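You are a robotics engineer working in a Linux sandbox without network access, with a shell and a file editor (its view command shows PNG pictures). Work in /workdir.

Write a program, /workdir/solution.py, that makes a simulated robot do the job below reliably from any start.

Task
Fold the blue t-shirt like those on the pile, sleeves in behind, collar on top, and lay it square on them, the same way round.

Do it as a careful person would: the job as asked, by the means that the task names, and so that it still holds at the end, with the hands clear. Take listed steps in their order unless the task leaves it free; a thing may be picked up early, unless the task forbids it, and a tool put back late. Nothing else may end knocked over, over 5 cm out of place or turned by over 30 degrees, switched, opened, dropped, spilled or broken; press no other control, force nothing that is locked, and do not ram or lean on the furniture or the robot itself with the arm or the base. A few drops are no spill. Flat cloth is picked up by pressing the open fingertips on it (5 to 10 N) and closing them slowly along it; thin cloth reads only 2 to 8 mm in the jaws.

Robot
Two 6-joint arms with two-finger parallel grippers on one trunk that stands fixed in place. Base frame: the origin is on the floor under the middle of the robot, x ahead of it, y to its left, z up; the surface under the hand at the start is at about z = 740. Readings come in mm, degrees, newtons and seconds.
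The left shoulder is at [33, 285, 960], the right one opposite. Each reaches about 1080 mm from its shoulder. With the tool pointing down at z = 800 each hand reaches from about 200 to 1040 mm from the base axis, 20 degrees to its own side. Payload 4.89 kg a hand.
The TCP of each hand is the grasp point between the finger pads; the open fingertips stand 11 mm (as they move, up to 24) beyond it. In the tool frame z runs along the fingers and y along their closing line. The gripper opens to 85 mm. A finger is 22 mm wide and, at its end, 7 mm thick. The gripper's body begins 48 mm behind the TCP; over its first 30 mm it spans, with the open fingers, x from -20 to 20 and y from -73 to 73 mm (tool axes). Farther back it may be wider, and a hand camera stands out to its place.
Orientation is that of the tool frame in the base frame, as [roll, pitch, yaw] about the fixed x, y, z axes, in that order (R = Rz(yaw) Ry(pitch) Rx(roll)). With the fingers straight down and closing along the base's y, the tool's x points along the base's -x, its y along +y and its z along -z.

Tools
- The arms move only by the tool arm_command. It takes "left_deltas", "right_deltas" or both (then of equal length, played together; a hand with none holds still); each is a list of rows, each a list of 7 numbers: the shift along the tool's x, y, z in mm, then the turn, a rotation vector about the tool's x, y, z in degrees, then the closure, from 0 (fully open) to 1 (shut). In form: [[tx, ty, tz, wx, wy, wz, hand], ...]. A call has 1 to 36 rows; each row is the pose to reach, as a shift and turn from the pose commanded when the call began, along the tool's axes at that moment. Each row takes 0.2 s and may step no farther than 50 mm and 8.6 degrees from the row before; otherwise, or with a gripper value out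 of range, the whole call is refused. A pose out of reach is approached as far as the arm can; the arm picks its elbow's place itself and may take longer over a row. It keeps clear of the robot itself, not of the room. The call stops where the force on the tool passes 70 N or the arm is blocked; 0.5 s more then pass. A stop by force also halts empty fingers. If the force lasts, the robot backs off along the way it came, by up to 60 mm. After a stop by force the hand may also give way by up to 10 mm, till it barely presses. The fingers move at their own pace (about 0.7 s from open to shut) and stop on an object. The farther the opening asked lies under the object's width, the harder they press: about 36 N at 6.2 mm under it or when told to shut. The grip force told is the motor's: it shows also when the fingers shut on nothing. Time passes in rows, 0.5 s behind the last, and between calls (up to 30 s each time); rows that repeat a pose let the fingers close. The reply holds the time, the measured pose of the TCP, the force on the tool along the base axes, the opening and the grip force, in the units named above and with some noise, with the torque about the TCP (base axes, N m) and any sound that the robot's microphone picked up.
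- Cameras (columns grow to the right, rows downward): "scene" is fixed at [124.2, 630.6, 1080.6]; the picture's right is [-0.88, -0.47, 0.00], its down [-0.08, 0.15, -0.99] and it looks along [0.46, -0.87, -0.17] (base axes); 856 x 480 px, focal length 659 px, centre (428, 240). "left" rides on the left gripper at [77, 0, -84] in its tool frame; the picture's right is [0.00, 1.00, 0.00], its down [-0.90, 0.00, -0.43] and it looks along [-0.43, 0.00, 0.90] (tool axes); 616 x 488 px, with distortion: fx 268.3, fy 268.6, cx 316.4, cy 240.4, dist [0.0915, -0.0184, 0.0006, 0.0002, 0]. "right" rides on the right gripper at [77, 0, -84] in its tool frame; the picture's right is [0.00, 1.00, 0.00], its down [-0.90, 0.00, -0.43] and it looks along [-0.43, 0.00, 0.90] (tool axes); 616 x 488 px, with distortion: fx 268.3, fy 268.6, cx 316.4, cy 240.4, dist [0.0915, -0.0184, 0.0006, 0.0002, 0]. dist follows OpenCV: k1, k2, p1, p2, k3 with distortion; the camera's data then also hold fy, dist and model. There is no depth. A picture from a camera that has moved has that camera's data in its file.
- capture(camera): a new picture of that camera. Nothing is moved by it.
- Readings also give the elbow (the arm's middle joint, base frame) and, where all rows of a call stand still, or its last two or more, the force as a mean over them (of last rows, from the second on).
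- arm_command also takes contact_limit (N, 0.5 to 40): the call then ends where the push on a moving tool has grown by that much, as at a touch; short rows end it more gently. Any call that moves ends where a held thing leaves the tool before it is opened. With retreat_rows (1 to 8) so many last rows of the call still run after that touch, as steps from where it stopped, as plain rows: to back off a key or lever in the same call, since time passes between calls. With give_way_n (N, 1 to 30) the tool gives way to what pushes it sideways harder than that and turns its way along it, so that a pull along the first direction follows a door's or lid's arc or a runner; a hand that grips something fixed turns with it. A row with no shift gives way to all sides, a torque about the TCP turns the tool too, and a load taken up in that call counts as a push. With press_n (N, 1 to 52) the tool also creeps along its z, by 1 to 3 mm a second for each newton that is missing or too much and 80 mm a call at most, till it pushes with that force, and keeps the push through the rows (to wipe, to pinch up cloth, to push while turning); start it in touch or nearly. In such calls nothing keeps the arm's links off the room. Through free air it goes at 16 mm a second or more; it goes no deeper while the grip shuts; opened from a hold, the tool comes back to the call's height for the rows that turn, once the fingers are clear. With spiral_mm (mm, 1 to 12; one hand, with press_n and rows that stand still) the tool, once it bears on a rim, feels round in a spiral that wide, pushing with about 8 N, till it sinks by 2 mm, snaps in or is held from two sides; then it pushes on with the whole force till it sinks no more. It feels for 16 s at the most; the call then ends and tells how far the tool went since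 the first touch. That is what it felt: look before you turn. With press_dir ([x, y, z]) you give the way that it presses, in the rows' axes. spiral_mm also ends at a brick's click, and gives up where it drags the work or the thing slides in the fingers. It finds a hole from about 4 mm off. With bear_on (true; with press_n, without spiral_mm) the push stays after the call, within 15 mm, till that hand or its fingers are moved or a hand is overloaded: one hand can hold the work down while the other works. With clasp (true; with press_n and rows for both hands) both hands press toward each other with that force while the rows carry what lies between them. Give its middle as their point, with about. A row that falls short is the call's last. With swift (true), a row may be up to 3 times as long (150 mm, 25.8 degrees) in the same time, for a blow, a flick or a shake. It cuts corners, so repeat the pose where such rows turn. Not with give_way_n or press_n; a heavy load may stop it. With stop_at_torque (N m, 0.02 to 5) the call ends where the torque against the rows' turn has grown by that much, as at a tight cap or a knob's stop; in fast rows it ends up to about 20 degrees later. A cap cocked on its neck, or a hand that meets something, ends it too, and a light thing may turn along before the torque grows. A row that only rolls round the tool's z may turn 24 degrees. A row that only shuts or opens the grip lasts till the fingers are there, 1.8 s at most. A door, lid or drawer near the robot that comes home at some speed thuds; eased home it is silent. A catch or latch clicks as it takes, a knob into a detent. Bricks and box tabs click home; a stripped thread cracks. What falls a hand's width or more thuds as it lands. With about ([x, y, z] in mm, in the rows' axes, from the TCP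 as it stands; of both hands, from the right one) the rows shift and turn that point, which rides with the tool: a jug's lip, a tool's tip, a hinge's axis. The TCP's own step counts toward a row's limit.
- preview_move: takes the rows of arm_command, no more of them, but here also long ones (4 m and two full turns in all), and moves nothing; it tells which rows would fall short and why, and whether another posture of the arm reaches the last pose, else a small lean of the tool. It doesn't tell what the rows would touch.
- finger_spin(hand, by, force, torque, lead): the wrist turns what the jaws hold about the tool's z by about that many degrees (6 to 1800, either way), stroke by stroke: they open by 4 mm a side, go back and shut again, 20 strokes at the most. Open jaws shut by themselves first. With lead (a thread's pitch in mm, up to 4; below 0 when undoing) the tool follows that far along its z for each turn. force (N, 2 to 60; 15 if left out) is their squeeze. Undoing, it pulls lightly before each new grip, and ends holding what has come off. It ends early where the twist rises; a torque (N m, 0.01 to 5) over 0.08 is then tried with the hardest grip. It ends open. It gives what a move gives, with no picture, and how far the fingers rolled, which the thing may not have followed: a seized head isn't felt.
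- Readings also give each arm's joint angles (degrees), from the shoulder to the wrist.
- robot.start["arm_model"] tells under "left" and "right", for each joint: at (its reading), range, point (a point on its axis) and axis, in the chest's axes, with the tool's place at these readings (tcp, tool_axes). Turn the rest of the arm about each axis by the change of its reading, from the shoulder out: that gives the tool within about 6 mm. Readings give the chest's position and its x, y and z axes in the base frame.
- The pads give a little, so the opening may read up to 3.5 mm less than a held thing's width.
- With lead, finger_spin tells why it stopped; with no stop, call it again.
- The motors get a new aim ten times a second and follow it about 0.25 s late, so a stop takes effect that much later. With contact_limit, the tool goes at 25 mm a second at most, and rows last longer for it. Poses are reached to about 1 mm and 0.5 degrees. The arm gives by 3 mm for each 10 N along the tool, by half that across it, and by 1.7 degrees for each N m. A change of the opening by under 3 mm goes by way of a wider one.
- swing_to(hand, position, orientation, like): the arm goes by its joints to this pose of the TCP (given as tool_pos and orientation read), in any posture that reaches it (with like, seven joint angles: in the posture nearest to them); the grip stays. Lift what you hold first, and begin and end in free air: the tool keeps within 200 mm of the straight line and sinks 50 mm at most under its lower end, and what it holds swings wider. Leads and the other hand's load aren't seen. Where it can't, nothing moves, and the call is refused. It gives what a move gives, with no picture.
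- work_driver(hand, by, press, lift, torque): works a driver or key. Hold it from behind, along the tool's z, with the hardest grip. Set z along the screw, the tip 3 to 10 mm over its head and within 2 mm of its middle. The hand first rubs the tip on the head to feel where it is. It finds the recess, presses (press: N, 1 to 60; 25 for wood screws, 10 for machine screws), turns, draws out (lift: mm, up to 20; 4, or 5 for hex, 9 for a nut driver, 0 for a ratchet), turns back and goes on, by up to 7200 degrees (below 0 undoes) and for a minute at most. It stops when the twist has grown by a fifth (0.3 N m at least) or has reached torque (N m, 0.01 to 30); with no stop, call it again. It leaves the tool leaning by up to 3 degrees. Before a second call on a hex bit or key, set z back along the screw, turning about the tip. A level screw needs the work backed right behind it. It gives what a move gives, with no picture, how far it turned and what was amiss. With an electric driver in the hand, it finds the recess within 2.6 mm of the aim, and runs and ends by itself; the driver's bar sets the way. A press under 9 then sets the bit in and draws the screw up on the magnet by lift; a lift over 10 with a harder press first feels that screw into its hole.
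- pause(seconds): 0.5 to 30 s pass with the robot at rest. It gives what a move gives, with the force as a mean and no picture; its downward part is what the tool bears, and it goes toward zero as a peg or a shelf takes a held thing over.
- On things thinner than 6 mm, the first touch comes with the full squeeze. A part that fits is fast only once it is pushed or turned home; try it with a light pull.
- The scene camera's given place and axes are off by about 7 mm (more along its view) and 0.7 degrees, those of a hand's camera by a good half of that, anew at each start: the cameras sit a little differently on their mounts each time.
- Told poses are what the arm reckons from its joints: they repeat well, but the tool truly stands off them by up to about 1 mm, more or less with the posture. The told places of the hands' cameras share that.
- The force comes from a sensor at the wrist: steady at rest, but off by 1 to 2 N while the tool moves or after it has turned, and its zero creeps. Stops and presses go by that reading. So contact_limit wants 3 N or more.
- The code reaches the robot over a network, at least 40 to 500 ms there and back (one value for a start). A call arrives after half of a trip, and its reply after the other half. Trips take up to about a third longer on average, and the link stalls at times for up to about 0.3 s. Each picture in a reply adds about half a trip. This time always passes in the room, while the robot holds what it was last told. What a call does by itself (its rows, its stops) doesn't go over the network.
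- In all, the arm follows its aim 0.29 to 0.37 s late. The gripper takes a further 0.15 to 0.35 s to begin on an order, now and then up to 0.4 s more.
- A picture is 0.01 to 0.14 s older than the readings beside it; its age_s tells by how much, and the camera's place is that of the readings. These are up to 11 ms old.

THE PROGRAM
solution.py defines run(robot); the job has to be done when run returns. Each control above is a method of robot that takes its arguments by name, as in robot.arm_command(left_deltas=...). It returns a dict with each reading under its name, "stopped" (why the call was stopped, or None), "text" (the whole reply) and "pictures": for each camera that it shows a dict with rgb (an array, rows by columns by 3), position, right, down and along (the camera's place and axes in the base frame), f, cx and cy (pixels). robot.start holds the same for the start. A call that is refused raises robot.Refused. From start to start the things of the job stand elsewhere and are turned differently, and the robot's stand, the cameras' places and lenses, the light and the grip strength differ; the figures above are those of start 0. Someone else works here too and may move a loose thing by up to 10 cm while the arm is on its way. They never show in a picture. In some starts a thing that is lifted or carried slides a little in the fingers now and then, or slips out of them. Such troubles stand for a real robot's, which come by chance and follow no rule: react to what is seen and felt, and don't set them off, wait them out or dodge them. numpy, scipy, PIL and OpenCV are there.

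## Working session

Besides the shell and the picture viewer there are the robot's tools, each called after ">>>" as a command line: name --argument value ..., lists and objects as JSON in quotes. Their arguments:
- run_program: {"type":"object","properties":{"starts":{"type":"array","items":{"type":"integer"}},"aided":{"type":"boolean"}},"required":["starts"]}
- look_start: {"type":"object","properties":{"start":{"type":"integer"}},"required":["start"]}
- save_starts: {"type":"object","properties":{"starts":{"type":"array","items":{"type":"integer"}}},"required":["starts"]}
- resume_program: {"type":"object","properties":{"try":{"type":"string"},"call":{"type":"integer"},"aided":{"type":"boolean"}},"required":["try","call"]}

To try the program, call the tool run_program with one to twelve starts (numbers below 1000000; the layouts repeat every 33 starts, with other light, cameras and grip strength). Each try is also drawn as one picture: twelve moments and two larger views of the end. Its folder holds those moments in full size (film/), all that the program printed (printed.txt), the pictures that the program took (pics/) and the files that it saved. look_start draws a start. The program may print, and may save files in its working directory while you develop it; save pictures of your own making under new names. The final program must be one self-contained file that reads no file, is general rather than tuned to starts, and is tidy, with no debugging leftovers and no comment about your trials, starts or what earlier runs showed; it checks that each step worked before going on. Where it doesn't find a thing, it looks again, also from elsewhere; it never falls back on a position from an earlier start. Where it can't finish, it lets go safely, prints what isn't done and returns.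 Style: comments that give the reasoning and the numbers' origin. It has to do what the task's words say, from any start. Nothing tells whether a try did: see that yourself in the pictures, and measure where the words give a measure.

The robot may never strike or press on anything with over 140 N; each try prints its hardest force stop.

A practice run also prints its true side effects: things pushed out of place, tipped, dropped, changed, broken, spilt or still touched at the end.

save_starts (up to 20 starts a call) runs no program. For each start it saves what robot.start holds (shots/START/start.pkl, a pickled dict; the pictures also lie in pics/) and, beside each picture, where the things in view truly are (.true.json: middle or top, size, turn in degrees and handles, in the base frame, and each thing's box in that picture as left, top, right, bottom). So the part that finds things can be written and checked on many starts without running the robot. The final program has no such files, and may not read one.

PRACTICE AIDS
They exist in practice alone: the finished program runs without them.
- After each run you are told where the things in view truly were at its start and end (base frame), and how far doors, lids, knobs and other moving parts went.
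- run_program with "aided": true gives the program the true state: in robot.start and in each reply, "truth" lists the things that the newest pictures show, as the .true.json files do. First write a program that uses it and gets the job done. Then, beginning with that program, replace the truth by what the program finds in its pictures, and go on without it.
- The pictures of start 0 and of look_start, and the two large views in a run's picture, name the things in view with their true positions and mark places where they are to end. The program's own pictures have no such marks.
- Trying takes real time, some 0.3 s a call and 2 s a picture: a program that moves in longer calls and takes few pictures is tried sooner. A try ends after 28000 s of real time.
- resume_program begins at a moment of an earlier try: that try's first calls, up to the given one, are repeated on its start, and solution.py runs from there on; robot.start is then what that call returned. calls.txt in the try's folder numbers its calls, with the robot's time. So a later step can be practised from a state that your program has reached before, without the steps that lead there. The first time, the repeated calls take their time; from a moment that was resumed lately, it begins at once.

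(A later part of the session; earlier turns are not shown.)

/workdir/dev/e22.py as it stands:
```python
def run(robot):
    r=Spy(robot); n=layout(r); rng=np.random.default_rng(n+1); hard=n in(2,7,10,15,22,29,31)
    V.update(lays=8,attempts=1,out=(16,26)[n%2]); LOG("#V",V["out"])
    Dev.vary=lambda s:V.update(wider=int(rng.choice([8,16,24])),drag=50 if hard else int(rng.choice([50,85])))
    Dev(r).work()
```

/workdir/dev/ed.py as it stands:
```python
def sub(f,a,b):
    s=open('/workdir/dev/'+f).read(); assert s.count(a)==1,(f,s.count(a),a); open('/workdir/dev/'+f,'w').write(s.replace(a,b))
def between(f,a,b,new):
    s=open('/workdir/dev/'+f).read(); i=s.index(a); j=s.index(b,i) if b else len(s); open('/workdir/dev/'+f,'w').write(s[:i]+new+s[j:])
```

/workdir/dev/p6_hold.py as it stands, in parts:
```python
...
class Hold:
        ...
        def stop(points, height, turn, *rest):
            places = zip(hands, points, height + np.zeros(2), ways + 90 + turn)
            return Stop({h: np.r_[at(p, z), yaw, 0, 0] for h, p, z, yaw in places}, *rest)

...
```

```bash
cd /workdir/dev; cat p1_arm.py p2_move.py; cat dbg.py mk.sh; cat ../tmp/dryall.sh
```

```text
class Arm:
    """Closed-form posture of one arm (elbow up, wrist ahead, as it starts) and balls that cover it."""

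    # Balls on the hand, (x, y, z, radius) in tool axes from the TCP: fingers, their links, body,
    # wrist housing, camera, and a boss on the back that stands 52 mm off the axis.
    HAND = np.array([[0, 14, 2, 16], [0, -14, 2, 16], [0, 32, -42, 25], [0, -32, -42, 25],
                     [0, 0, -90, 42], [0, 0, -140, 42], [0, 0, -190, 42], [0, 0, -235, 45],
                     [0, 0, -270, 45], [80, 0, -92, 27], [-33, 14, -88, 24], [-33, -14, -88, 24]], float)
    RADII = np.r_[HAND[:, 3], [45] * 5, [48] * 4, [65] * 4]

    def __init__(self, model):
        point = np.array(model["point"], float) + model["chest"]
        axis = np.array(model["axis"], float)
        self.base = point[0]
        self.side = -np.sign(axis[0][2])                       # +1 left, -1 right
        in_plane = lambda v: np.linalg.norm(v - (v @ axis[1]) * axis[1])
        self.upper = in_plane(point[3] - point[1])
        self.fore = in_plane(point[4] - point[3])
        self.offset = abs((point[5] - point[0]) @ axis[1])
        self.knuckle = abs((point[6] - point[5]) @ axis[5])
        self.hand = abs((np.array(model["tcp"]) + model["chest"] - point[5]) @ axis[6])

    def posture(self, tip, frames):
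        """For fingertips at `tip` and each tool frame: reach to spare (mm), last joint (degrees),
        how squarely the wrist is bent (0 = singular) and the balls' centres."""
        x, z = frames[..., 0], frames[..., 2]
        tcp = tip - TIP * z
        wrist = tcp - self.hand * z
        d = wrist - self.base
        radius = np.maximum(np.hypot(d[:, 0], d[:, 1]), self.offset + 1)
        swing = np.arctan2(d[:, 1], d[:, 0]) + self.side * np.arcsin(self.offset / radius)
        ahead = np.stack([np.cos(swing), np.sin(swing), 0 * swing], -1)
        across = np.cross(UP, ahead)
        out = self.side * across
        knuckle = np.cross(z, across)
        bend = np.linalg.norm(knuckle, axis=-1)
        knuckle = unit(knuckle)
        inner = wrist - self.knuckle * knuckle
        end = inner + self.offset * out
        span = np.linalg.norm(end - self.base, axis=-1)
        line = (end - self.base) / span[:, None]
        along = np.minimum((span ** 2 + self.upper ** 2 - self.fore ** 2) / (2 * span), self.upper)
        elbow = (self.base + along[:, None] * line
                 + np.sqrt(self.upper ** 2 - along ** 2)[:, None] * np.cross(line, across))
        spin = np.degrees(np.arctan2(np.sum(np.cross(knuckle, x) * z, -1), -np.sum(knuckle * x, -1)))
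        links = [inner + 30 * knuckle, inner - 25 * knuckle, end - 70 * out, end - 20 * out, end + 20 * out]
        links += [end + k * (elbow - end) for k in (0.2, 0.4, 0.6, 0.8)]
        links += [elbow] + [elbow + k * (self.base - elbow) - self.offset * out for k in (0, 0.25, 0.5)]
        balls = np.concatenate([tcp[:, None] + self.HAND[:, :3] @ frames.transpose(0, 2, 1),
                                np.stack(links, 1)], 1)
        spare = np.minimum(self.upper + self.fore - span, np.minimum(span - 150, radius - self.offset - 60))
        return spare, self.side * spin, bend, balls


def gaps_between(balls_a, balls_b):
    """Least clearance between two arms for every pair of their postures."""
    a, b = balls_a.astype("f4"), balls_b.astype("f4")
    centre = a[:, 0].mean(0)
    a, b = (a - centre).reshape(-1, 3), (b - centre).reshape(-1, 3)
    d = np.sqrt(np.maximum((a * a).sum(1)[:, None] + (b * b).sum(1) - 2 * a @ b.T, 0))
    radii = Arm.RADII.astype("f4")
    d = (d.reshape(len(balls_a), len(radii), -1) - radii[:, None]).min(1)
    return (d.reshape(len(balls_a), len(balls_b), -1) - radii).min(2)


class Stop:
    """A waypoint: for each hand a pose [x, y, z, yaw, lean x, lean y] of its fingertips. The lean is
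    a wish; `kind` says how far the planner may depart from it. `speed` (mm/s) is for the way there."""

    # (pitch, roll) choices, and the cost of being 30 degrees off the wish. A pinch needs both
    # fingertips on the table, so it allows no roll; hanging cloth hardly cares how the hand leans.
    ANY = np.array([(p, r) for p in range(-84, 85, 12) for r in range(-84, 85, 12) if np.hypot(p, r) < 88], float)
    LEANS = {"pinch": (np.array([(p, 0) for p in range(-60, 61, 4)], float), 2.0),
             "low": (ANY, 1.0), "free": (ANY, 0.15)}

    def __init__(self, poses, kind="free", speed=230.0, name=None):
        self.poses, self.kind, self.speed, self.name = poses, kind, speed, name
        self.slides = {}        # how the hands shift as they pinch here, one after the other

    def leans(self, pose):
        """The leans to choose from, and what each costs."""
        if self.kind not in self.LEANS:
            return pose[None, 4:], np.zeros(1)
        choices, weight = self.LEANS[self.kind]
        axes = heading(pose[3] + np.array([0, 90]))
        leans = (choices + [0, (self.kind == "pinch") * axes[1] @ pose[4:]]) @ axes
        return leans, weight * ((leans - pose[4:]) ** 2).sum(1) / 900


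def leaned(yaw, lean):
    """Tool frame for a yaw and a lean: the horizontal vector (degrees) that the fingers swing along."""
    lean = np.asarray(lean, float)
    tilt = np.stack([lean[..., 1], -lean[..., 0], 0 * lean[..., 0]], -1)
    return Rotation.from_rotvec(tilt, degrees=True).as_matrix() @ tool_frames(yaw)


class Body:
    """Plans and plays the moves of both arms."""

    IMPOSSIBLE = 1000.0

    def __init__(self, robot):
        self.robot = robot
        self.now = robot.start
        chest = np.array(robot.start["chest position"], float)
        self.arms = {h: Arm(dict(robot.start["arm_model"][h], chest=chest)) for h in HANDS}
        self.opening = {h: FULL_OPEN for h in HANDS}
        self.ground = lambda xy: np.full(xy.shape[:-1], TABLE)

    def frame(self, hand):
        return Rotation.from_euler("xyz", self.now[hand + "_orientation"], degrees=True).as_matrix()

    def tip(self, hand):
        return np.array(self.now[hand + "_tool_pos"]) + TIP * self.frame(hand)[:, 2]

    def unwound(self, hand, tip, yaw):
        """The same yaw, counted so that going straight to it never passes the last joint's stop."""
        arm = self.arms[hand]
        ahead = bearing(tip - arm.base) + 12 * arm.side
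        return ahead + wrap(yaw - ahead)

    def pose(self, hand):
        frame, tip = self.frame(hand), self.tip(hand)
        lean = unit(frame[:2, 2]) * np.degrees(np.arccos(np.clip(-frame[2, 2], -1, 1)))
        upright = leaned(0, lean).T @ frame
        yaw = np.degrees(np.arctan2(upright[0, 1], upright[0, 0]))
        joints = self.now[hand + "_joint angles"]
        rough = self.arms[hand].side * (joints[-1] - joints[0])
        return np.r_[tip, rough + wrap(yaw - rough), lean]

    def choices(self, hand, stop, pose, caution=0.0):
        """Cost and covering balls for the best leans of one hand at one waypoint. Plans for cloth that
        is yet to be laid take `caution`: it may come to lie 25 mm off."""
        arm, (leans, cost) = self.arms[hand], stop.leans(pose)
        frames = leaned(pose[3], leans)
        spare, spin, bend, balls = arm.posture(pose[:3], frames)
        if hand in stop.slides:
            spare = np.minimum(spare, arm.posture(pose[:3] + stop.slides[hand], frames)[0])
        rough = arm.side * (pose[3] - bearing(pose[:3] - arm.base)) - 12
        spin = rough + wrap(spin - rough)
        upper = balls[:, 2:-4]
        room = (upper[..., 2] - Arm.RADII[2:-4] - self.ground(upper[..., :2])).min(1)
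        post = (np.hypot(balls[..., 0] - arm.base[0], balls[..., 1]) - Arm.RADII - 50).min(1)
        lack = np.maximum.reduce([6 - spare, abs(spin) - 170 + 8 * caution, 100 * (0.3 - bend), 3 - room, -post])
        cost = (cost + (1 + 6 * caution) * (np.maximum(35 - spare, 0) / 20) ** 2 + (np.maximum(20 - room, 0) / 15) ** 2
                + np.where(lack > 0, self.IMPOSSIBLE + 20 * lack, 0))
        keep = np.argsort(cost)[:32]
        return cost[keep], leans[keep], balls[keep]

    def plan(self, stops, from_here=True):
        """Choose for each hand which way round its jaws stand, and its lean at every waypoint, so
        that all is in reach and clear (dynamic programming). Gives (cost, [(stop, poses)])."""
        hands, first = list(stops[0].poses), int(from_here)
        stops = [Stop({h: self.pose(h) for h in hands}, "start")] * first + list(stops)
        marks, steps = [0.0], [stops[0]]
        for i, (before, stop) in enumerate(zip(stops, stops[1:])):
            way = max(np.linalg.norm(stop.poses[h][:3] - before.poses[h][:3]) for h in hands)
            # The first leg is cut finer: there the wrists turn far and the hands pass each other.
            parts = int(way // 70) + 4 if before.kind == "start" else int(way // 110) + 1
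            marks += [i + k / parts for k in range(1, parts + 1)]
            steps += [Stop(None, "free", stop.speed)] * (parts - 1) + [stop]
        options = {h: [] for h in hands}
        for h in hands:
            for flip in (0,) if stops[-1].kind == "fixed" else (0, 180):
                poses = np.array([stop.poses[h] for stop in stops])
                poses[first:, 3] += self.unwound(h, poses[first, :3], poses[first, 3] + flip) - poses[first, 3]
                track = np.column_stack([np.interp(marks, range(len(stops)), column) for column in poses.T])
                options[h].append((track, [self.choices(h, step, pose, 1 - first) for step, pose in zip(steps, track)]))
        best = (np.inf, None)
        bound = lambda pair: sum(c[0][0] for _, table in pair for c in table[first:])
        for pair in sorted(product(*options.values()), key=bound):
            if bound(pair) >= best[0]:
                break
            cost, leans = self.cheapest_leans(steps, [table for _, table in pair], 1 - first)
            cost += sum(np.abs(np.diff(track[:, 3])).sum() for track, _ in pair) / 300
            tracks = {h: np.column_stack([pair[k][0][:, :4], np.array(leans)[:, k]]) for k, h in enumerate(hands)}
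            cost += self.IMPOSSIBLE * self.brushing(tracks)
            if cost < best[0]:
                best = (cost, [(step, {h: tracks[h][i] for h in hands}) for i, step in enumerate(steps)][first:])
        return best

    def brushing(self, tracks):
        """Whether the arms would touch between waypoints that are clear themselves."""
        balls = []
        for hand, track in tracks.items():
            poses = np.concatenate([track[:-1] + part * np.diff(track, axis=0) for part in (0.33, 0.67)])
            balls.append(self.arms[hand].posture(poses[:, :3], leaned(poses[:, 3], poses[:, 4:]))[3])
        return gaps_between(*balls).diagonal().min() < 2

    def cheapest_leans(self, steps, tables, caution):
        total, back, previous = 0.0, [], None
        for i, step in enumerate(steps):
            first = tables[0][i]
            second = tables[1][i] if len(tables) == 2 else (np.zeros(1), np.zeros((1, 2)), None)
            cost = first[0][:, None] + second[0]
            if second[2] is not None:
                slides = np.cumsum([np.zeros(3)] + [s * slide for s, slide in zip((1, -1), step.slides.values())], 0)
                gap = np.min([gaps_between(first[2] + slide, second[2]) for slide in slides], 0) - 6 * caution
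                cost = (cost + (np.maximum(35 - gap, 0) / 20) ** 2 + (np.clip(16 - gap, 0, 20) / 3) ** 2
                        + self.IMPOSSIBLE * (gap < 8))
            if step.kind == "start":
                cost = 0 * cost
            if previous is not None:
                change = [((old[:, None] - new[1]) ** 2).sum(2) / 1200 for old, new in zip(previous, (first, second))]
                half = total[:, None, :] + change[0][:, :, None]
                whole = half.min(0)[:, :, None] + change[1]
                back.append((half.argmin(0), whole.argmin(1)))
                total = whole.min(1)
            total = total + cost
            previous = (first[1], second[1])
        picks = [np.unravel_index(total.argmin(), total.shape)]
        for from_first, from_second in back[::-1]:
            b = from_second[picks[0]]
            picks.insert(0, (from_first[picks[0][0], b], b))
        return total.min(), [[table[i][1][pick[k]] for k, table in enumerate(tables)] for i, pick in enumerate(picks)]

    def command(self, tracks, **options):
        """One call: for each hand a list of poses, at the opening last set for it."""
        rows = {}
        for hand, poses in tracks.items():
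            origin, axes = np.array(self.now[hand + "_tool_pos"]), self.frame(hand)
            rows[hand + "_deltas"] = []
            for pose in poses:
                frame = leaned(pose[3], pose[4:])
                shift = axes.T @ (pose[:3] - TIP * frame[:, 2] - origin)
                turn = Rotation.from_matrix(axes.T @ frame).as_rotvec(degrees=True)
                rows[hand + "_deltas"].append([*map(float, shift), *map(float, turn), self.closure(hand)])
        self.now = self.robot.arm_command(**rows, **options)

    def closure(self, hand):
        return float(np.clip(1 - self.opening[hand] / FULL_OPEN, 0, 1))

    def play(self, route, until=None, **options):
        """Follow a planned route up to the waypoint of that name, and take that part off it."""
        part = []
        while route and not (part and until and part[-1][0].name == until):
            part.append(route.pop(0))
        hands = list(part[0][1])
        knots = {h: np.array([self.pose(h)] + [poses[h] for _, poses in part]) for h in hands}
        # Rows last 0.2 s and may step 50 mm and 8.6 degrees.
        spans = np.full(len(part), 0.05)
        for h in hands:
            d = np.diff(knots[h], axis=0)
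            spans = np.maximum.reduce([spans, np.linalg.norm(d[:, :3], axis=1) / [0.2 * s.speed for s, _ in part],
                                       (abs(d[:, 3]) + np.linalg.norm(d[:, 4:], axis=1)) / 8.3])
        clock = np.r_[0, np.cumsum(spans)]
        # Shorter first and last rows keep hanging cloth from swinging.
        count = int(np.ceil(clock[-1] + 1.0))
        pace = np.ones(count)
        pace[[0, -1]] = 0.5
        times = np.cumsum(pace) * clock[-1] / pace.sum()
        tracks = {h: np.column_stack([np.interp(times, clock, column) for column in knots[h].T]) for h in hands}
        begin = 0
        while begin < count:
            end = min(begin + 36, count)
            for h in hands:       # a rotation vector cannot tell half a turn or more
                far = np.flatnonzero(np.abs(tracks[h][begin:end, 3:] - tracks[h][begin, 3:]).sum(1) > 165)
                end = begin + far[0] if len(far) else end
            self.command({h: tracks[h][begin:end] for h in hands}, **options)
            # A row that is a little out of reach ends the call; the rest is still good.
            off = np.max([np.linalg.norm((tracks[h][begin:end] - self.pose(h)) * [1, 1, 1, 0, 1, 1], axis=1)
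                          + abs(wrap(tracks[h][begin:end, 3] - self.pose(h)[3])) for h in hands], 0)
            if self.now["stopped"] or off.min() > 20:
                return False
            begin = end if off[-1] < 10 else begin + off.argmin() + 1
        return True

    def grip(self, openings, rows=1, shifts=None, **options):
        """Move the fingers in so many equal steps, while the hands make the given shifts (base axes)."""
        deltas = {}
        for hand, opening in openings.items():
            before = np.r_[np.zeros(6), self.closure(hand)]
            self.opening[hand] = opening
            shift = self.frame(hand).T @ shifts[hand] if shifts else np.zeros(3)
            deltas[hand + "_deltas"] = np.linspace(before, np.r_[shift, 0, 0, 0, self.closure(hand)], rows + 1)[1:].tolist()
        self.now = self.robot.arm_command(**deltas, **options)

    def viewpoint(self, hand, target, distance, yaw, aside):
        """Pose that has `target` in the middle of the finger-free part of the picture, from as
        nearly above `target + aside` as the arm reaches."""
        arm = self.arms[hand]
        home = unit(arm.base[:2] - target[:2])
        best = (np.inf, None)
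        for slant in range(-24, 60, 4):
            ray = unit(np.r_[-aside / distance - np.tan(np.radians(slant)) * home, -1])
            # That middle lies 10 degrees off the fingers' direction.
            lean = unit(ray[:2]) * np.degrees(np.arccos(-ray[2])) - 10 * heading(yaw)
            tip = target - distance * ray - leaned(yaw, lean) @ (CAMERA - [0, 0, TIP])
            pose = np.r_[tip, self.unwound(hand, tip, yaw), lean]
            cost = self.choices(hand, Stop(None, "fixed"), pose)[0][0] + abs(slant) / 8
            if cost < best[0]:
                best = (cost, pose)
        return best[1]


import time as _time, pickle as _pickle
_T0=_time.time()
def LOG(*a):
    with open("log.txt","a") as f: print(*a,file=f)
class Spy:
    """dev wrapper: logs calls, saves pictures"""
    def __init__(s,robot):
        s._r=robot; s.Refused=robot.Refused; s.n=0; s.truth={}
        s.start=dict(robot.start)
        if "left_tool_pos" not in s.start: s.start.update(robot.pause(seconds=0.5))
        if "arm_model" not in s.start: s.start["arm_model"]=ARM_MODEL
        s._t(s.start)
    def _t(s,r):
        seen={}
        for t in r.get("truth") or []:
            if t["name"].startswith("folded") and t["centre"][2]<785: continue
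            s.truth[t["name"]]=t
            if t["name"]=="blue t-shirt": seen=t
        return seen
    def __getattr__(s,name):
        f=getattr(s._r,name)
        def g(**k):
            r=f(**k); s.n+=1; t=s._t(r)
            if name=="capture":
                p=dict(r["pictures"][k["camera"]]); p["truth"]=r.get("truth"); p["camera"]=k["camera"]; p["read"]=getattr(s,"_last",None) if "_last" in s.__dict__ else None
                _pickle.dump(p,open("c%03d_%s.pkl"%(s.n,k["camera"]),"wb"))
                LOG(s.n,"capture",k["camera"],{a:t[a] for a in("own_corners","neck","lies_open","top_z")} if t else "")
            elif "left_tool_pos" in r:
                s._last={a:b for a,b in r.items() if a not in("pictures","truth")}
                rows=len(k.get("left_deltas") or k.get("right_deltas") or [])
                extra=[l for l in r["text"].split("\n") if not l.startswith(("left_","right_","time_s","chest","left joints","right joints"))]
                I=lambda v:" ".join("%.0f"%x for x in v)
                LOG(s.n,name[:5],rows,{a:b for a,b in k.items() if "deltas" not in a} or "","t=%.1f w=%.0f"%(r["time_s"],_time.time()-_T0),*["|%s p %s f %s g %s"%(h[0].upper(),I(r[h+"_tool_pos"])," ".join("%.1f"%x for x in r[h+"_force"]),r[h+"_gripper_width"]) for h in HANDS],*[e[:150] for e in extra])
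            return r
        return g
ARM_MODEL={'left': {'at': [11.23, 2.79, 0.0, 99.53, 102.36, 89.93, 11.4], 'range': [[-170.0, 170.0], [-95.0, 112.0], [0.0, 0.0], [2.0, 164.0], [-66.0, 273.0], [-170.0, 170.0], [-175.0, 175.0]], 'point': [[60.0, 420.0, 0.0], [33.1, 284.6, 0.0], [33.1, 284.6, 0.0], [78.9, 409.1, 424.5], [454.6, 334.5, 340.8], [429.8, 209.9, 340.8], [528.0, 190.3, 240.9]], 'axis': [[0.0, 0.0, -1.0], [0.1948, 0.9808, 0.0], [0.0, 0.0, 0.0], [0.1948, 0.9808, 0.0], [-0.1948, -0.9808, 0.0], [0.9808, -0.1948, 0.0007], [-0.0004, 0.0013, 1.0]], 'slides': [False, False, False, False, False, False, False], 'tcp': [528.0, 190.1, 98.9], 'tool_axes': [[-1.0, -0.0029, -0.0004], [-0.0029, 1.0, -0.0013], [0.0004, -0.0013, -1.0]]}, 'right': {'at': [2.16, 3.78, 0.0, 96.52, 100.29, 90.0, 2.18], 'range': [[-170.0, 170.0], [-95.0, 112.0], [0.0, 0.0], [2.0, 164.0], [-66.0, 273.0], [-170.0, 170.0], [-175.0, 175.0]], 'point': [[60.0, -420.0, 0.0], [54.8, -282.1, 0.0], [54.8, -282.1, 0.0], [87.7, -412.0, 424.1], [473.1, -397.4, 354.0], [468.4, -270.5, 354.0], [568.3, -266.8, 254.0]], 'axis': [[0.0, 0.0, 1.0], [-0.0376, 0.9993, 0.0], [0.0, 0.0, 0.0], [-0.0376, 0.9993, 0.0], [0.0376, -0.9993, 0.0], [-0.9993, -0.0376, 0.0002], [-0.0002, 0.0001, -1.0]], 'slides': [False, False, False, False, False, False, False], 'tcp': [568.2, -266.7, 111.9], 'tool_axes': [[-1.0, 0.0004, 0.0002], [0.0004, 1.0, 0.0001], [-0.0002, 0.0001, -1.0]]}}
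cd /workdir/dev; cat p[0-9]_*.py dbg.py ecommon.py $1 > ../solution.py
cd /workdir/tmp; export OMP_NUM_THREADS=1 OPENBLAS_NUM_THREADS=1; echo ${@:-$(ls maps | sed 's/.pkl//' | sort -n)} | xargs -n1 -P2 sh -c 'python3 dry2.py $0 2>&1 | awk "/!!/{if(n++<3)print;next}{print}" | tail -4'
```

```bash
cd /workdir/dev; cat p3_see.py p4_scene.py p5_shirt.py
```

```text
class Patch:
    """A square-pixel map of part of a level plane; rows run along x, columns along y."""

    def __init__(self, centre, half, step):
        self.step, self.origin = step, np.asarray(centre[:2], float) - half
        ticks = np.arange(0, 2 * half, step)
        self.xy = np.stack(np.meshgrid(ticks, ticks, indexing="ij"), -1) + self.origin

    def sample(self, image, xy):
        index = np.clip(np.rint((xy - self.origin) / self.step).astype(int), 0, len(image) - 1)
        return image[index[..., 0], index[..., 1]]

    def outline(self, mask, spacing=4.0):
        """The largest blob's outline, anticlockwise, as evenly spaced points."""
        contours = cv2.findContours(mask.astype("u1"), cv2.RETR_EXTERNAL, cv2.CHAIN_APPROX_NONE)[0]
        points = max(contours, key=cv2.contourArea)[:, 0, ::-1] * self.step + self.origin
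        return resample(ndimage.gaussian_filter1d(points, 1.0, axis=0, mode="wrap"), spacing)

    def fill(self, outline):
        mask = np.zeros(self.xy.shape[:2], "u1")
        corners = np.rint((outline - self.origin)[:, ::-1] / self.step).astype("i4")
        return cv2.fillPoly(mask, [corners], 1) > 0


def area_of(outline):
    return 0.5 * cross(outline, np.roll(outline, -1, 0)).sum()


def resample(outline, spacing):
    outline = outline if area_of(outline) > 0 else outline[::-1]
    ring = np.vstack([outline, outline[:1]])
    length = np.r_[0, np.cumsum(np.linalg.norm(np.diff(ring, axis=0), axis=1))]
    ticks = np.linspace(0, length[-1], max(int(length[-1] / spacing), 8), endpoint=False)
    return np.column_stack([np.interp(ticks, length, column) for column in ring.T])


class View:
    """One picture with its camera's place."""

    def __init__(self, picture, camera, correction=np.zeros(6)):
        self.camera, self.rgb = camera, np.asarray(picture["rgb"], "u1")
        self.told = (np.array(picture["position"], float),
                     np.column_stack([picture[k] for k in ("right", "down", "along")]))
        self.position, self.axes = self.corrected(correction)
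        self.lens = np.array([[picture["f"], 0, picture["cx"]],
                              [0, picture.get("fy", picture["f"]), picture["cy"]], [0, 0, 1]], float)
        self.distortion = np.array(picture.get("dist", np.zeros(5)), float)
        self.clear = self.unhidden()

    def corrected(self, correction):
        """Place and axes after a small shift (mm) and turn (degrees) in the camera's own axes."""
        position, axes = self.told
        return position + axes @ correction[:3], axes @ Rotation.from_rotvec(correction[3:], degrees=True).as_matrix()

    def unhidden(self):
        """Pixels that the hand's own fingers leave free: these are dark and rise from the lower edge,
        to no higher than the picture's middle."""
        bright = cv2.GaussianBlur(self.rgb, (0, 0), 1.5).max(2)
        dark = bright < 0.55 * np.percentile(bright, 80)
        dark[:len(dark) // 2 + 10] = False
        dark = cv2.morphologyEx(dark.astype("u1"), cv2.MORPH_CLOSE, np.ones((15, 15), "u1"))
        labels = ndimage.label(dark)[0]
        fingers = np.isin(labels, labels[-1][labels[-1] > 0])
        return cv2.dilate(fingers.astype("u1"), np.ones((19, 19), "u1")) == 0

    def pixels(self, points):
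        local = (points - self.position) @ self.axes
        x, y = np.moveaxis(local[..., :2] / np.maximum(local[..., 2:], 1.0), -1, 0)
        k1, k2, p1, p2, k3 = self.distortion
        r2 = np.minimum(x * x + y * y, 3.0)       # the lens model turns back far outside the picture
        gain = 1 + r2 * (k1 + r2 * (k2 + r2 * k3))
        u = self.lens[0, 0] * (x * gain + 2 * p1 * x * y + p2 * (r2 + 2 * x * x)) + self.lens[0, 2]
        v = self.lens[1, 1] * (y * gain + 2 * p2 * x * y + p1 * (r2 + 2 * y * y)) + self.lens[1, 2]
        return np.where(r2 < 3.0, u, -99).astype("f4"), np.where(r2 < 3.0, v, -99).astype("f4")

    def hide(self, points):
        """Leave out the pixels covered by the convex body with these corners."""
        u, v = self.pixels(points)
        corners = np.column_stack([u, v])[u != -99]
        if len(corners) > 2:
            self.clear &= cv2.fillConvexPoly(np.zeros(self.clear.shape, "u1"), cv2.convexHull(corners.astype("i4")), 1) == 0

    def from_above(self, patch, height):
        """The picture laid onto the plane so high over the table, and where it covers that plane."""
        u, v = self.pixels(np.dstack([patch.xy, np.full(patch.xy.shape[:2], TABLE + height)]))
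        seen = cv2.remap(self.clear.astype("f4"), u, v, cv2.INTER_LINEAR) > 0.99
        return cv2.remap(self.rgb, u, v, cv2.INTER_LINEAR), seen

    def colours(self, patch, height):
        """Masks of the patch: seen, blue cloth, bare table, and not blue but bright (print).
        The table is grey, so its colour tells each picture's cast and exposure."""
        image, seen = self.from_above(patch, height)
        log = np.log(cv2.GaussianBlur(image.astype("f4"), (0, 0), 0.8) + 12)
        blue, green, light = log[..., 2] - log[..., 0], log[..., 1] - log[..., ::2].mean(2), log.mean(2)
        grey = seen & (abs(blue) < 0.25) & (abs(green) < 0.1) & (light > np.log(85))
        if grey.sum() > 200:
            blue, green, light = (c - np.median(c[grey]) for c in (blue, green, light))
        else:
            light = light - np.log(170)
        glaring = (image[..., 2] > 250) & (image[..., 0] < 225)     # overexposed, the cloth turns pale cyan
        cloth = seen & np.where(glaring, (blue > 0.17) & (green < 0.7 * blue), (blue > 0.26) & (green < 0.42 * blue))
        table = seen & (abs(blue) < 0.1) & (abs(green) < 0.055) & (light > -0.55) & (light < 0.3)
        return seen, cloth, table, seen & ~cloth & (blue < 0.26) & (light > -0.15)


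def landmarks(view, patch):
    """SIFT features of the view from above, which looks alike from any pose, with their rays."""
    image, seen = view.from_above(patch, 20.0)
    grey = cv2.createCLAHE(2.0).apply(image[..., 0])
    mask = cv2.erode(seen.astype("u1"), np.ones((11, 11), "u1"))
    keys, codes = cv2.SIFT_create(900, contrastThreshold=0.025, enable_precise_upscale=True).detectAndCompute(grey, mask)
    xy = np.array([k.pt[::-1] for k in keys]).reshape(-1, 2) * patch.step + patch.origin
    rays = unit(np.column_stack([xy, np.full(len(xy), TABLE + 20.0)]) - view.position) @ view.axes
    return xy, rays, codes


def calibrate(views, centre):
    """The hand cameras sit about 4 mm and 0.4 degrees off their told places, which is 6 mm on the
    table. Find the corrections that make the rays to the same landmark meet."""
    patch = Patch(centre, 640, 1.6)
    marks = [landmarks(view, patch) for view in views]
    pairs = []
    for a, b in combinations(range(len(views)), 2):
        if min(len(marks[a][0]), len(marks[b][0])) < 2:
            continue
        found = cv2.BFMatcher().knnMatch(marks[a][2], marks[b][2], k=2)
        i, j = np.array([(m.queryIdx, m.trainIdx) for m, n in found if m.distance < 0.75 * n.distance], int).reshape(-1, 2).T
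        near = np.linalg.norm(marks[a][0][i] - marks[b][0][j], axis=1) < 90
        pairs.append((a, b, marks[a][1][i[near]], marks[b][1][j[near]]))

    def misses(x):
        places = [view.corrected(x.reshape(2, 6)[HANDS.index(view.camera)]) for view in views]
        gaps = [unit(np.cross(ra @ places[a][1].T, rb @ places[b][1].T)) @ (places[a][0] - places[b][0])
                for a, b, ra, rb in pairs]
        gaps = np.concatenate([[0.0], *gaps])
        # False matches count little (Cauchy, 1 mm); the told places count by their stated errors.
        return np.r_[np.sign(gaps) * np.sqrt(np.log1p(gaps ** 2)), x / np.tile([2.5] * 3 + [0.25] * 3, 2)]

    return dict(zip(HANDS, least_squares(misses, np.zeros(12), max_nfev=40).x.reshape(2, 6)))


def disc(radius):
    return cv2.getStructuringElement(cv2.MORPH_ELLIPSE, (2 * int(radius) + 1,) * 2)


def opened(mask, radius):
    return cv2.morphologyEx(mask.astype("u1"), cv2.MORPH_OPEN, disc(radius)) > 0


def closed(mask, radius):
    return cv2.morphologyEx(mask.astype("u1"), cv2.MORPH_CLOSE, disc(radius)) > 0


def blobs(mask, least):
    labels, count = ndimage.label(mask)
    return [labels == k for k in np.flatnonzero(np.bincount(labels.ravel()) >= least) if k]


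def silhouette(views, patch, height):
    """Where the plane at this height cuts through garments: the cells that (nearly) every view
    that sees them shows as cloth or as print enclosed by cloth. Also the print, and what was seen."""
    seen, cloth, white = (np.zeros(patch.xy.shape[:2]) for _ in range(3))
    for view in views:
        sees, blue, _, bright = view.colours(patch, height)
        solid = sees & ~np.any(blobs(opened(sees & ~blue, 1), 14000 / patch.step ** 2), axis=0)
        seen, cloth, white = seen + sees, cloth + solid, white + (solid & bright)
    return (cloth > 0.8 * seen), (white > 0.5 * seen), seen > 0


def fit_box(outline, angle):
    """The box around an outline, turned like the rectangle that best follows its sides (rounded
    corners and lumps count little there). Gives its axes, from its middle, and (width, length)."""
    def misses(x):
        return (np.abs(Axes(x[:2], x[2]).local(outline)) - x[3:] / 2).max(1)

    guess = np.r_[outline.mean(0), angle, 0.95 * np.ptp(Axes((0, 0), angle).local(outline), axis=0)]
    axes = Axes((0, 0), least_squares(misses, guess, loss="soft_l1", f_scale=2.0).x[2])
    u, v = axes.local(outline).T
    bounds = np.array([np.percentile(u, [5, 95]), [v.min(), v.max()]])
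    return Axes(axes.world(bounds.mean(1)), axes.collar), np.ptp(bounds, axis=1)


class Folded:
    """The top of a stack of folded shirts: middle, the way the collar points, size, height, print."""

    def __init__(self, views, near):
        patch = Patch(near, 200, 2.0)
        inner = np.linalg.norm(patch.xy - near, axis=-1) < 110
        self.height = min(range(10, 130, 3), key=lambda height: self.disagreement(views, near, height))
        # The rounded edges lie about 10 mm lower than the top.
        cloth = opened(silhouette(views, patch, self.height - 10)[0], 2)
        cloth = max(blobs(cloth, 1), key=lambda blob: (blob & inner).sum())
        self.outline = patch.outline(cloth)
        _, sides, angle = cv2.minAreaRect(self.outline.astype("f4"))
        axes, self.size = fit_box(self.outline, angle + 90 * (sides[1] > sides[0]))
        self.fullness = area_of(self.outline) / self.size.prod()
        # The print is on the chest, so the collar is at the other end.
        self.print = patch.xy[cloth & silhouette(views, patch, self.height)[1]]
        self.axes = Axes(axes.origin, wrap(axes.collar + 180 * (axes.local(self.print)[:, 1].sum() < 0)))

    @staticmethod
    def disagreement(views, near, height):
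        """Laid onto the plane of the top shirt, all views show its print in the same place."""
        patch = Patch(near, 100, 3.0)
        layers = [view.colours(patch, height) for view in views]
        seen, white = sum(layer[0].astype(float) for layer in layers), sum(layer[3].astype(float) for layer in layers)
        return (white * (seen - white)).sum() / max((white * (seen - 1)).sum(), 1)

    def corners(self, margin=0.0):
        signs = np.array([[1, 1], [1, -1], [-1, -1], [-1, 1]])
        return self.axes.world(signs * (self.size / 2 + margin))


def find_pile(views, patch):
    """Of the blue things, the pile is the rectangle with a print on it."""
    cloth = opened(silhouette(views, patch, 45.0)[0], 40 / patch.step)
    stacks = [Folded(views, patch.xy[blob].mean(0)) for blob in blobs(cloth, 15000 / patch.step ** 2)]
    stacks = [s for s in stacks if s.fullness > 0.82 and len(s.print) > 300]
    return max(stacks, key=lambda s: s.fullness, default=None)


def table_top(views, patch, inside):
    """The stretch of table, bare or under cloth, around a point that is known to be on it."""
    layers = [view.colours(patch, 0.0) for view in views]
    seen = sum(layer[0].astype(int) for layer in layers)
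    top = sum((layer[1] | layer[2]).astype(int) for layer in layers) > 0.5 * seen
    top = opened(closed(top | silhouette(views, patch, 0.0)[0], 6 / patch.step), 70 / patch.step)
    labels = ndimage.label(top)[0]
    return top & (labels == patch.sample(labels, inside))


# Half the outline of such a shirt lying flat, (u, v) in mm as measured from above: back of the
# neck, collar point, shoulder, the cuff's two corners, armpit, hem corner.
HALF_PATTERN = np.array([(0, 10), (25, 8), (46, 0), (58, 13), (100, 30), (150, 50),
                         (205, 77), (252, 115), (199, 193), (157, 182), (157, 432)], float)
PATTERN = resample(np.vstack([HALF_PATTERN, HALF_PATTERN[:0:-1] * [-1, 1]]), 8.0)
CUFF, ARMPIT, HEM = HALF_PATTERN[[7, 9, 10]]
CORNERS = np.array([CUFF, HEM])


def align(model, outline, axes, mutual=False, scale=15.0):
    """Shift and turn `axes` until the `model` points (in these axes) lie on the outline; points
    more than about `scale` off count little. Gives the axes and the mean distance left."""
    on_outline, on_model = cKDTree(outline), cKDTree(model)
    for _ in range(25):
        a, b = model, outline[on_outline.query(axes.world(model))[1]]
        if mutual:
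            a, b = np.vstack([a, model[on_model.query(axes.local(outline))[1]]]), np.vstack([b, outline])
        gaps = np.linalg.norm(axes.world(a) - b, axis=1)
        weights = 1 / (1 + (gaps / scale) ** 2)
        from_middle, to_middle = np.average(a, 0, weights), np.average(b, 0, weights)
        a, b = axes.world(a) - axes.world(from_middle), b - to_middle
        collar = axes.collar + np.degrees(np.arctan2(weights @ cross(a, b), weights @ (a * b).sum(1)))
        axes = Axes(Axes(to_middle, collar).world(-from_middle), collar)
    return axes, np.minimum(gaps, 50).mean()


class Shirt:
    """The loose shirt as it is seen from above."""

    def __init__(self, outline, face_up, axes=None):
        self.outline, self.face_up, self.axes = outline, face_up, axes
        self.middle = (outline.min(0) + outline.max(0)) / 2
        self.spread = area_of(outline) / area_of(PATTERN)
        if axes is None:
            guesses = [Axes(Axes(outline.mean(0), a).world(-PATTERN.mean(0)), a) for a in range(0, 360, 15)]
            fits = [align(PATTERN, outline[::2], guess, True) for guess in guesses]
            self.axes, self.misfit = min(fits, key=lambda fit: fit[1] + 0.1 * self.stray_notches(fit[0]))
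            if self.misfit < 10:        # nearly flat: the body alone gives the axes, wherever the sleeves lie
                self.axes = align(PATTERN[abs(PATTERN[:, 0]) <= HEM[0]], outline, self.axes, scale=6.0)[0]

    def stray_notches(self, axes):
        """How far the outline's notches lie from the armpits: this tells a side from the hem."""
        before, after = np.roll(self.outline, 8, 0), np.roll(self.outline, -8, 0)
        depth = np.maximum(cross(unit(after - before), self.outline - before), 0.01)
        off = np.linalg.norm(abs(axes.local(self.outline)) - ARMPIT, axis=1)
        return np.average(np.minimum(off, 200), weights=depth ** 3)

    def local(self):
        return self.axes.local(self.outline)

    def extreme(self, direction, v_range=(-np.inf, np.inf)):
        """The outline's farthest point in a direction, in the shirt's axes."""
        points = self.local()
        outside = abs(points[:, 1] - np.clip(points[:, 1], *v_range))
        return points[np.argmax(points @ direction - 10 * outside)]

    def edge(self, start, direction):
        """Where the ray from `start` last leaves the outline, in the shirt's axes."""
        start, direction = np.array(start, float), np.array(direction, float)
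        points = self.local() - start
        along, off = points @ direction, abs(cross(points, direction))
        return start + direction * along[off < off.min() + 3].max()

    def corners(self, side):
        """The cuff's upper corner and the hem's corner on one side, in the shirt's axes."""
        return np.array([self.extreme((side, -0.15), (20, 230)), self.extreme((side, 1))])

    def disorder(self, side):
        """How far the two corners of a side lie from where a flat shirt has them, in sum."""
        return np.linalg.norm(abs(self.corners(side)) - CORNERS, axis=1).sum()

    def flaw(self):
        """How far the outline strays from the flat shirt's, at worst."""
        points = self.local()
        return max(cKDTree(points).query(PATTERN)[0].max(), cKDTree(PATTERN).query(points)[0].max())

    def wrinkles(self, views):
        """How much the body's shading varies over 10 to 30 mm, per mille; the knit alone gives about 9."""
        patch = Patch(self.middle, 300, 2.0)
        body = (abs(self.axes.local(patch.xy) - (0, 230)) < (130, 160)).all(-1)
        total, count = 0.0, 0
        for view in views:
            image, seen = view.from_above(patch, 4.0)
            red, seen = np.log(image[..., 0] + 12.0), cv2.erode(seen.astype("u1"), disc(8))
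            total, count = total + seen * (cv2.GaussianBlur(red, (0, 0), 2) - cv2.GaussianBlur(red, (0, 0), 6)), count + seen
        return 1000 * (total / np.maximum(count, 1))[body].std()

    def tips(self):
        """The two points of the outline that lie farthest apart."""
        apart = np.linalg.norm(self.outline[:, None] - self.outline, axis=-1)
        return self.outline[list(np.unravel_index(apart.argmax(), apart.shape))]

    def outward(self, tip):
        """The direction in which a corner of the outline points."""
        nearby = self.outline[np.linalg.norm(self.outline - tip, axis=1) < 45]
        return bearing(tip - nearby.mean(0) + 5 * unit(tip - self.middle))
```

```bash
cd /workdir/dev; python3 - <<'E'
from ed import *
sub("p2_move.py","""        lack = np.maximum.reduce([6 - spare, abs""","""        least = 6 if caution or stop.kind == "pinch" else 0
        lack = np.maximum.reduce([least - spare, abs""")
E
sh mk.sh e22.py; cd ../tmp; time SEED=1 sh dryall.sh 22 0 | cut -c1-260
```

```text
0 14s [631, -291] 260.0 cpu 7.2 1.6 2.7 1.2 1.2 9.4 8.1 t=149.8
Setback: the cloth is out of reach.
22 199s [771, 468] 90.0 cpu 189.1 17.1 39.4 1.3 d20 0.7 8.0 46.4 1154.0 t=139.2
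    #why 10 None low [('left', 'spin', 1)] gap 39 [[828, 349, 881, -164, 0, 0], [709, 366, 881, 16, 17, 30]]
    #why 11 None free [('left', 'spin', 0)] gap 64 [[835, 400, 924, -164, -3, 12], [716, 417, 924, 16, 25, 44]]
real	3m19.194s
user	3m32.719s
sys	0m0.291s
```

```bash
cd /workdir/dev; python3 - <<'E'
from ed import *
sub("p2_move.py","abs(spin) - 170 + 8 * caution","abs(spin) - 172 + 10 * caution")
E
sh mk.sh e22.py
```

```text
(no output)
```

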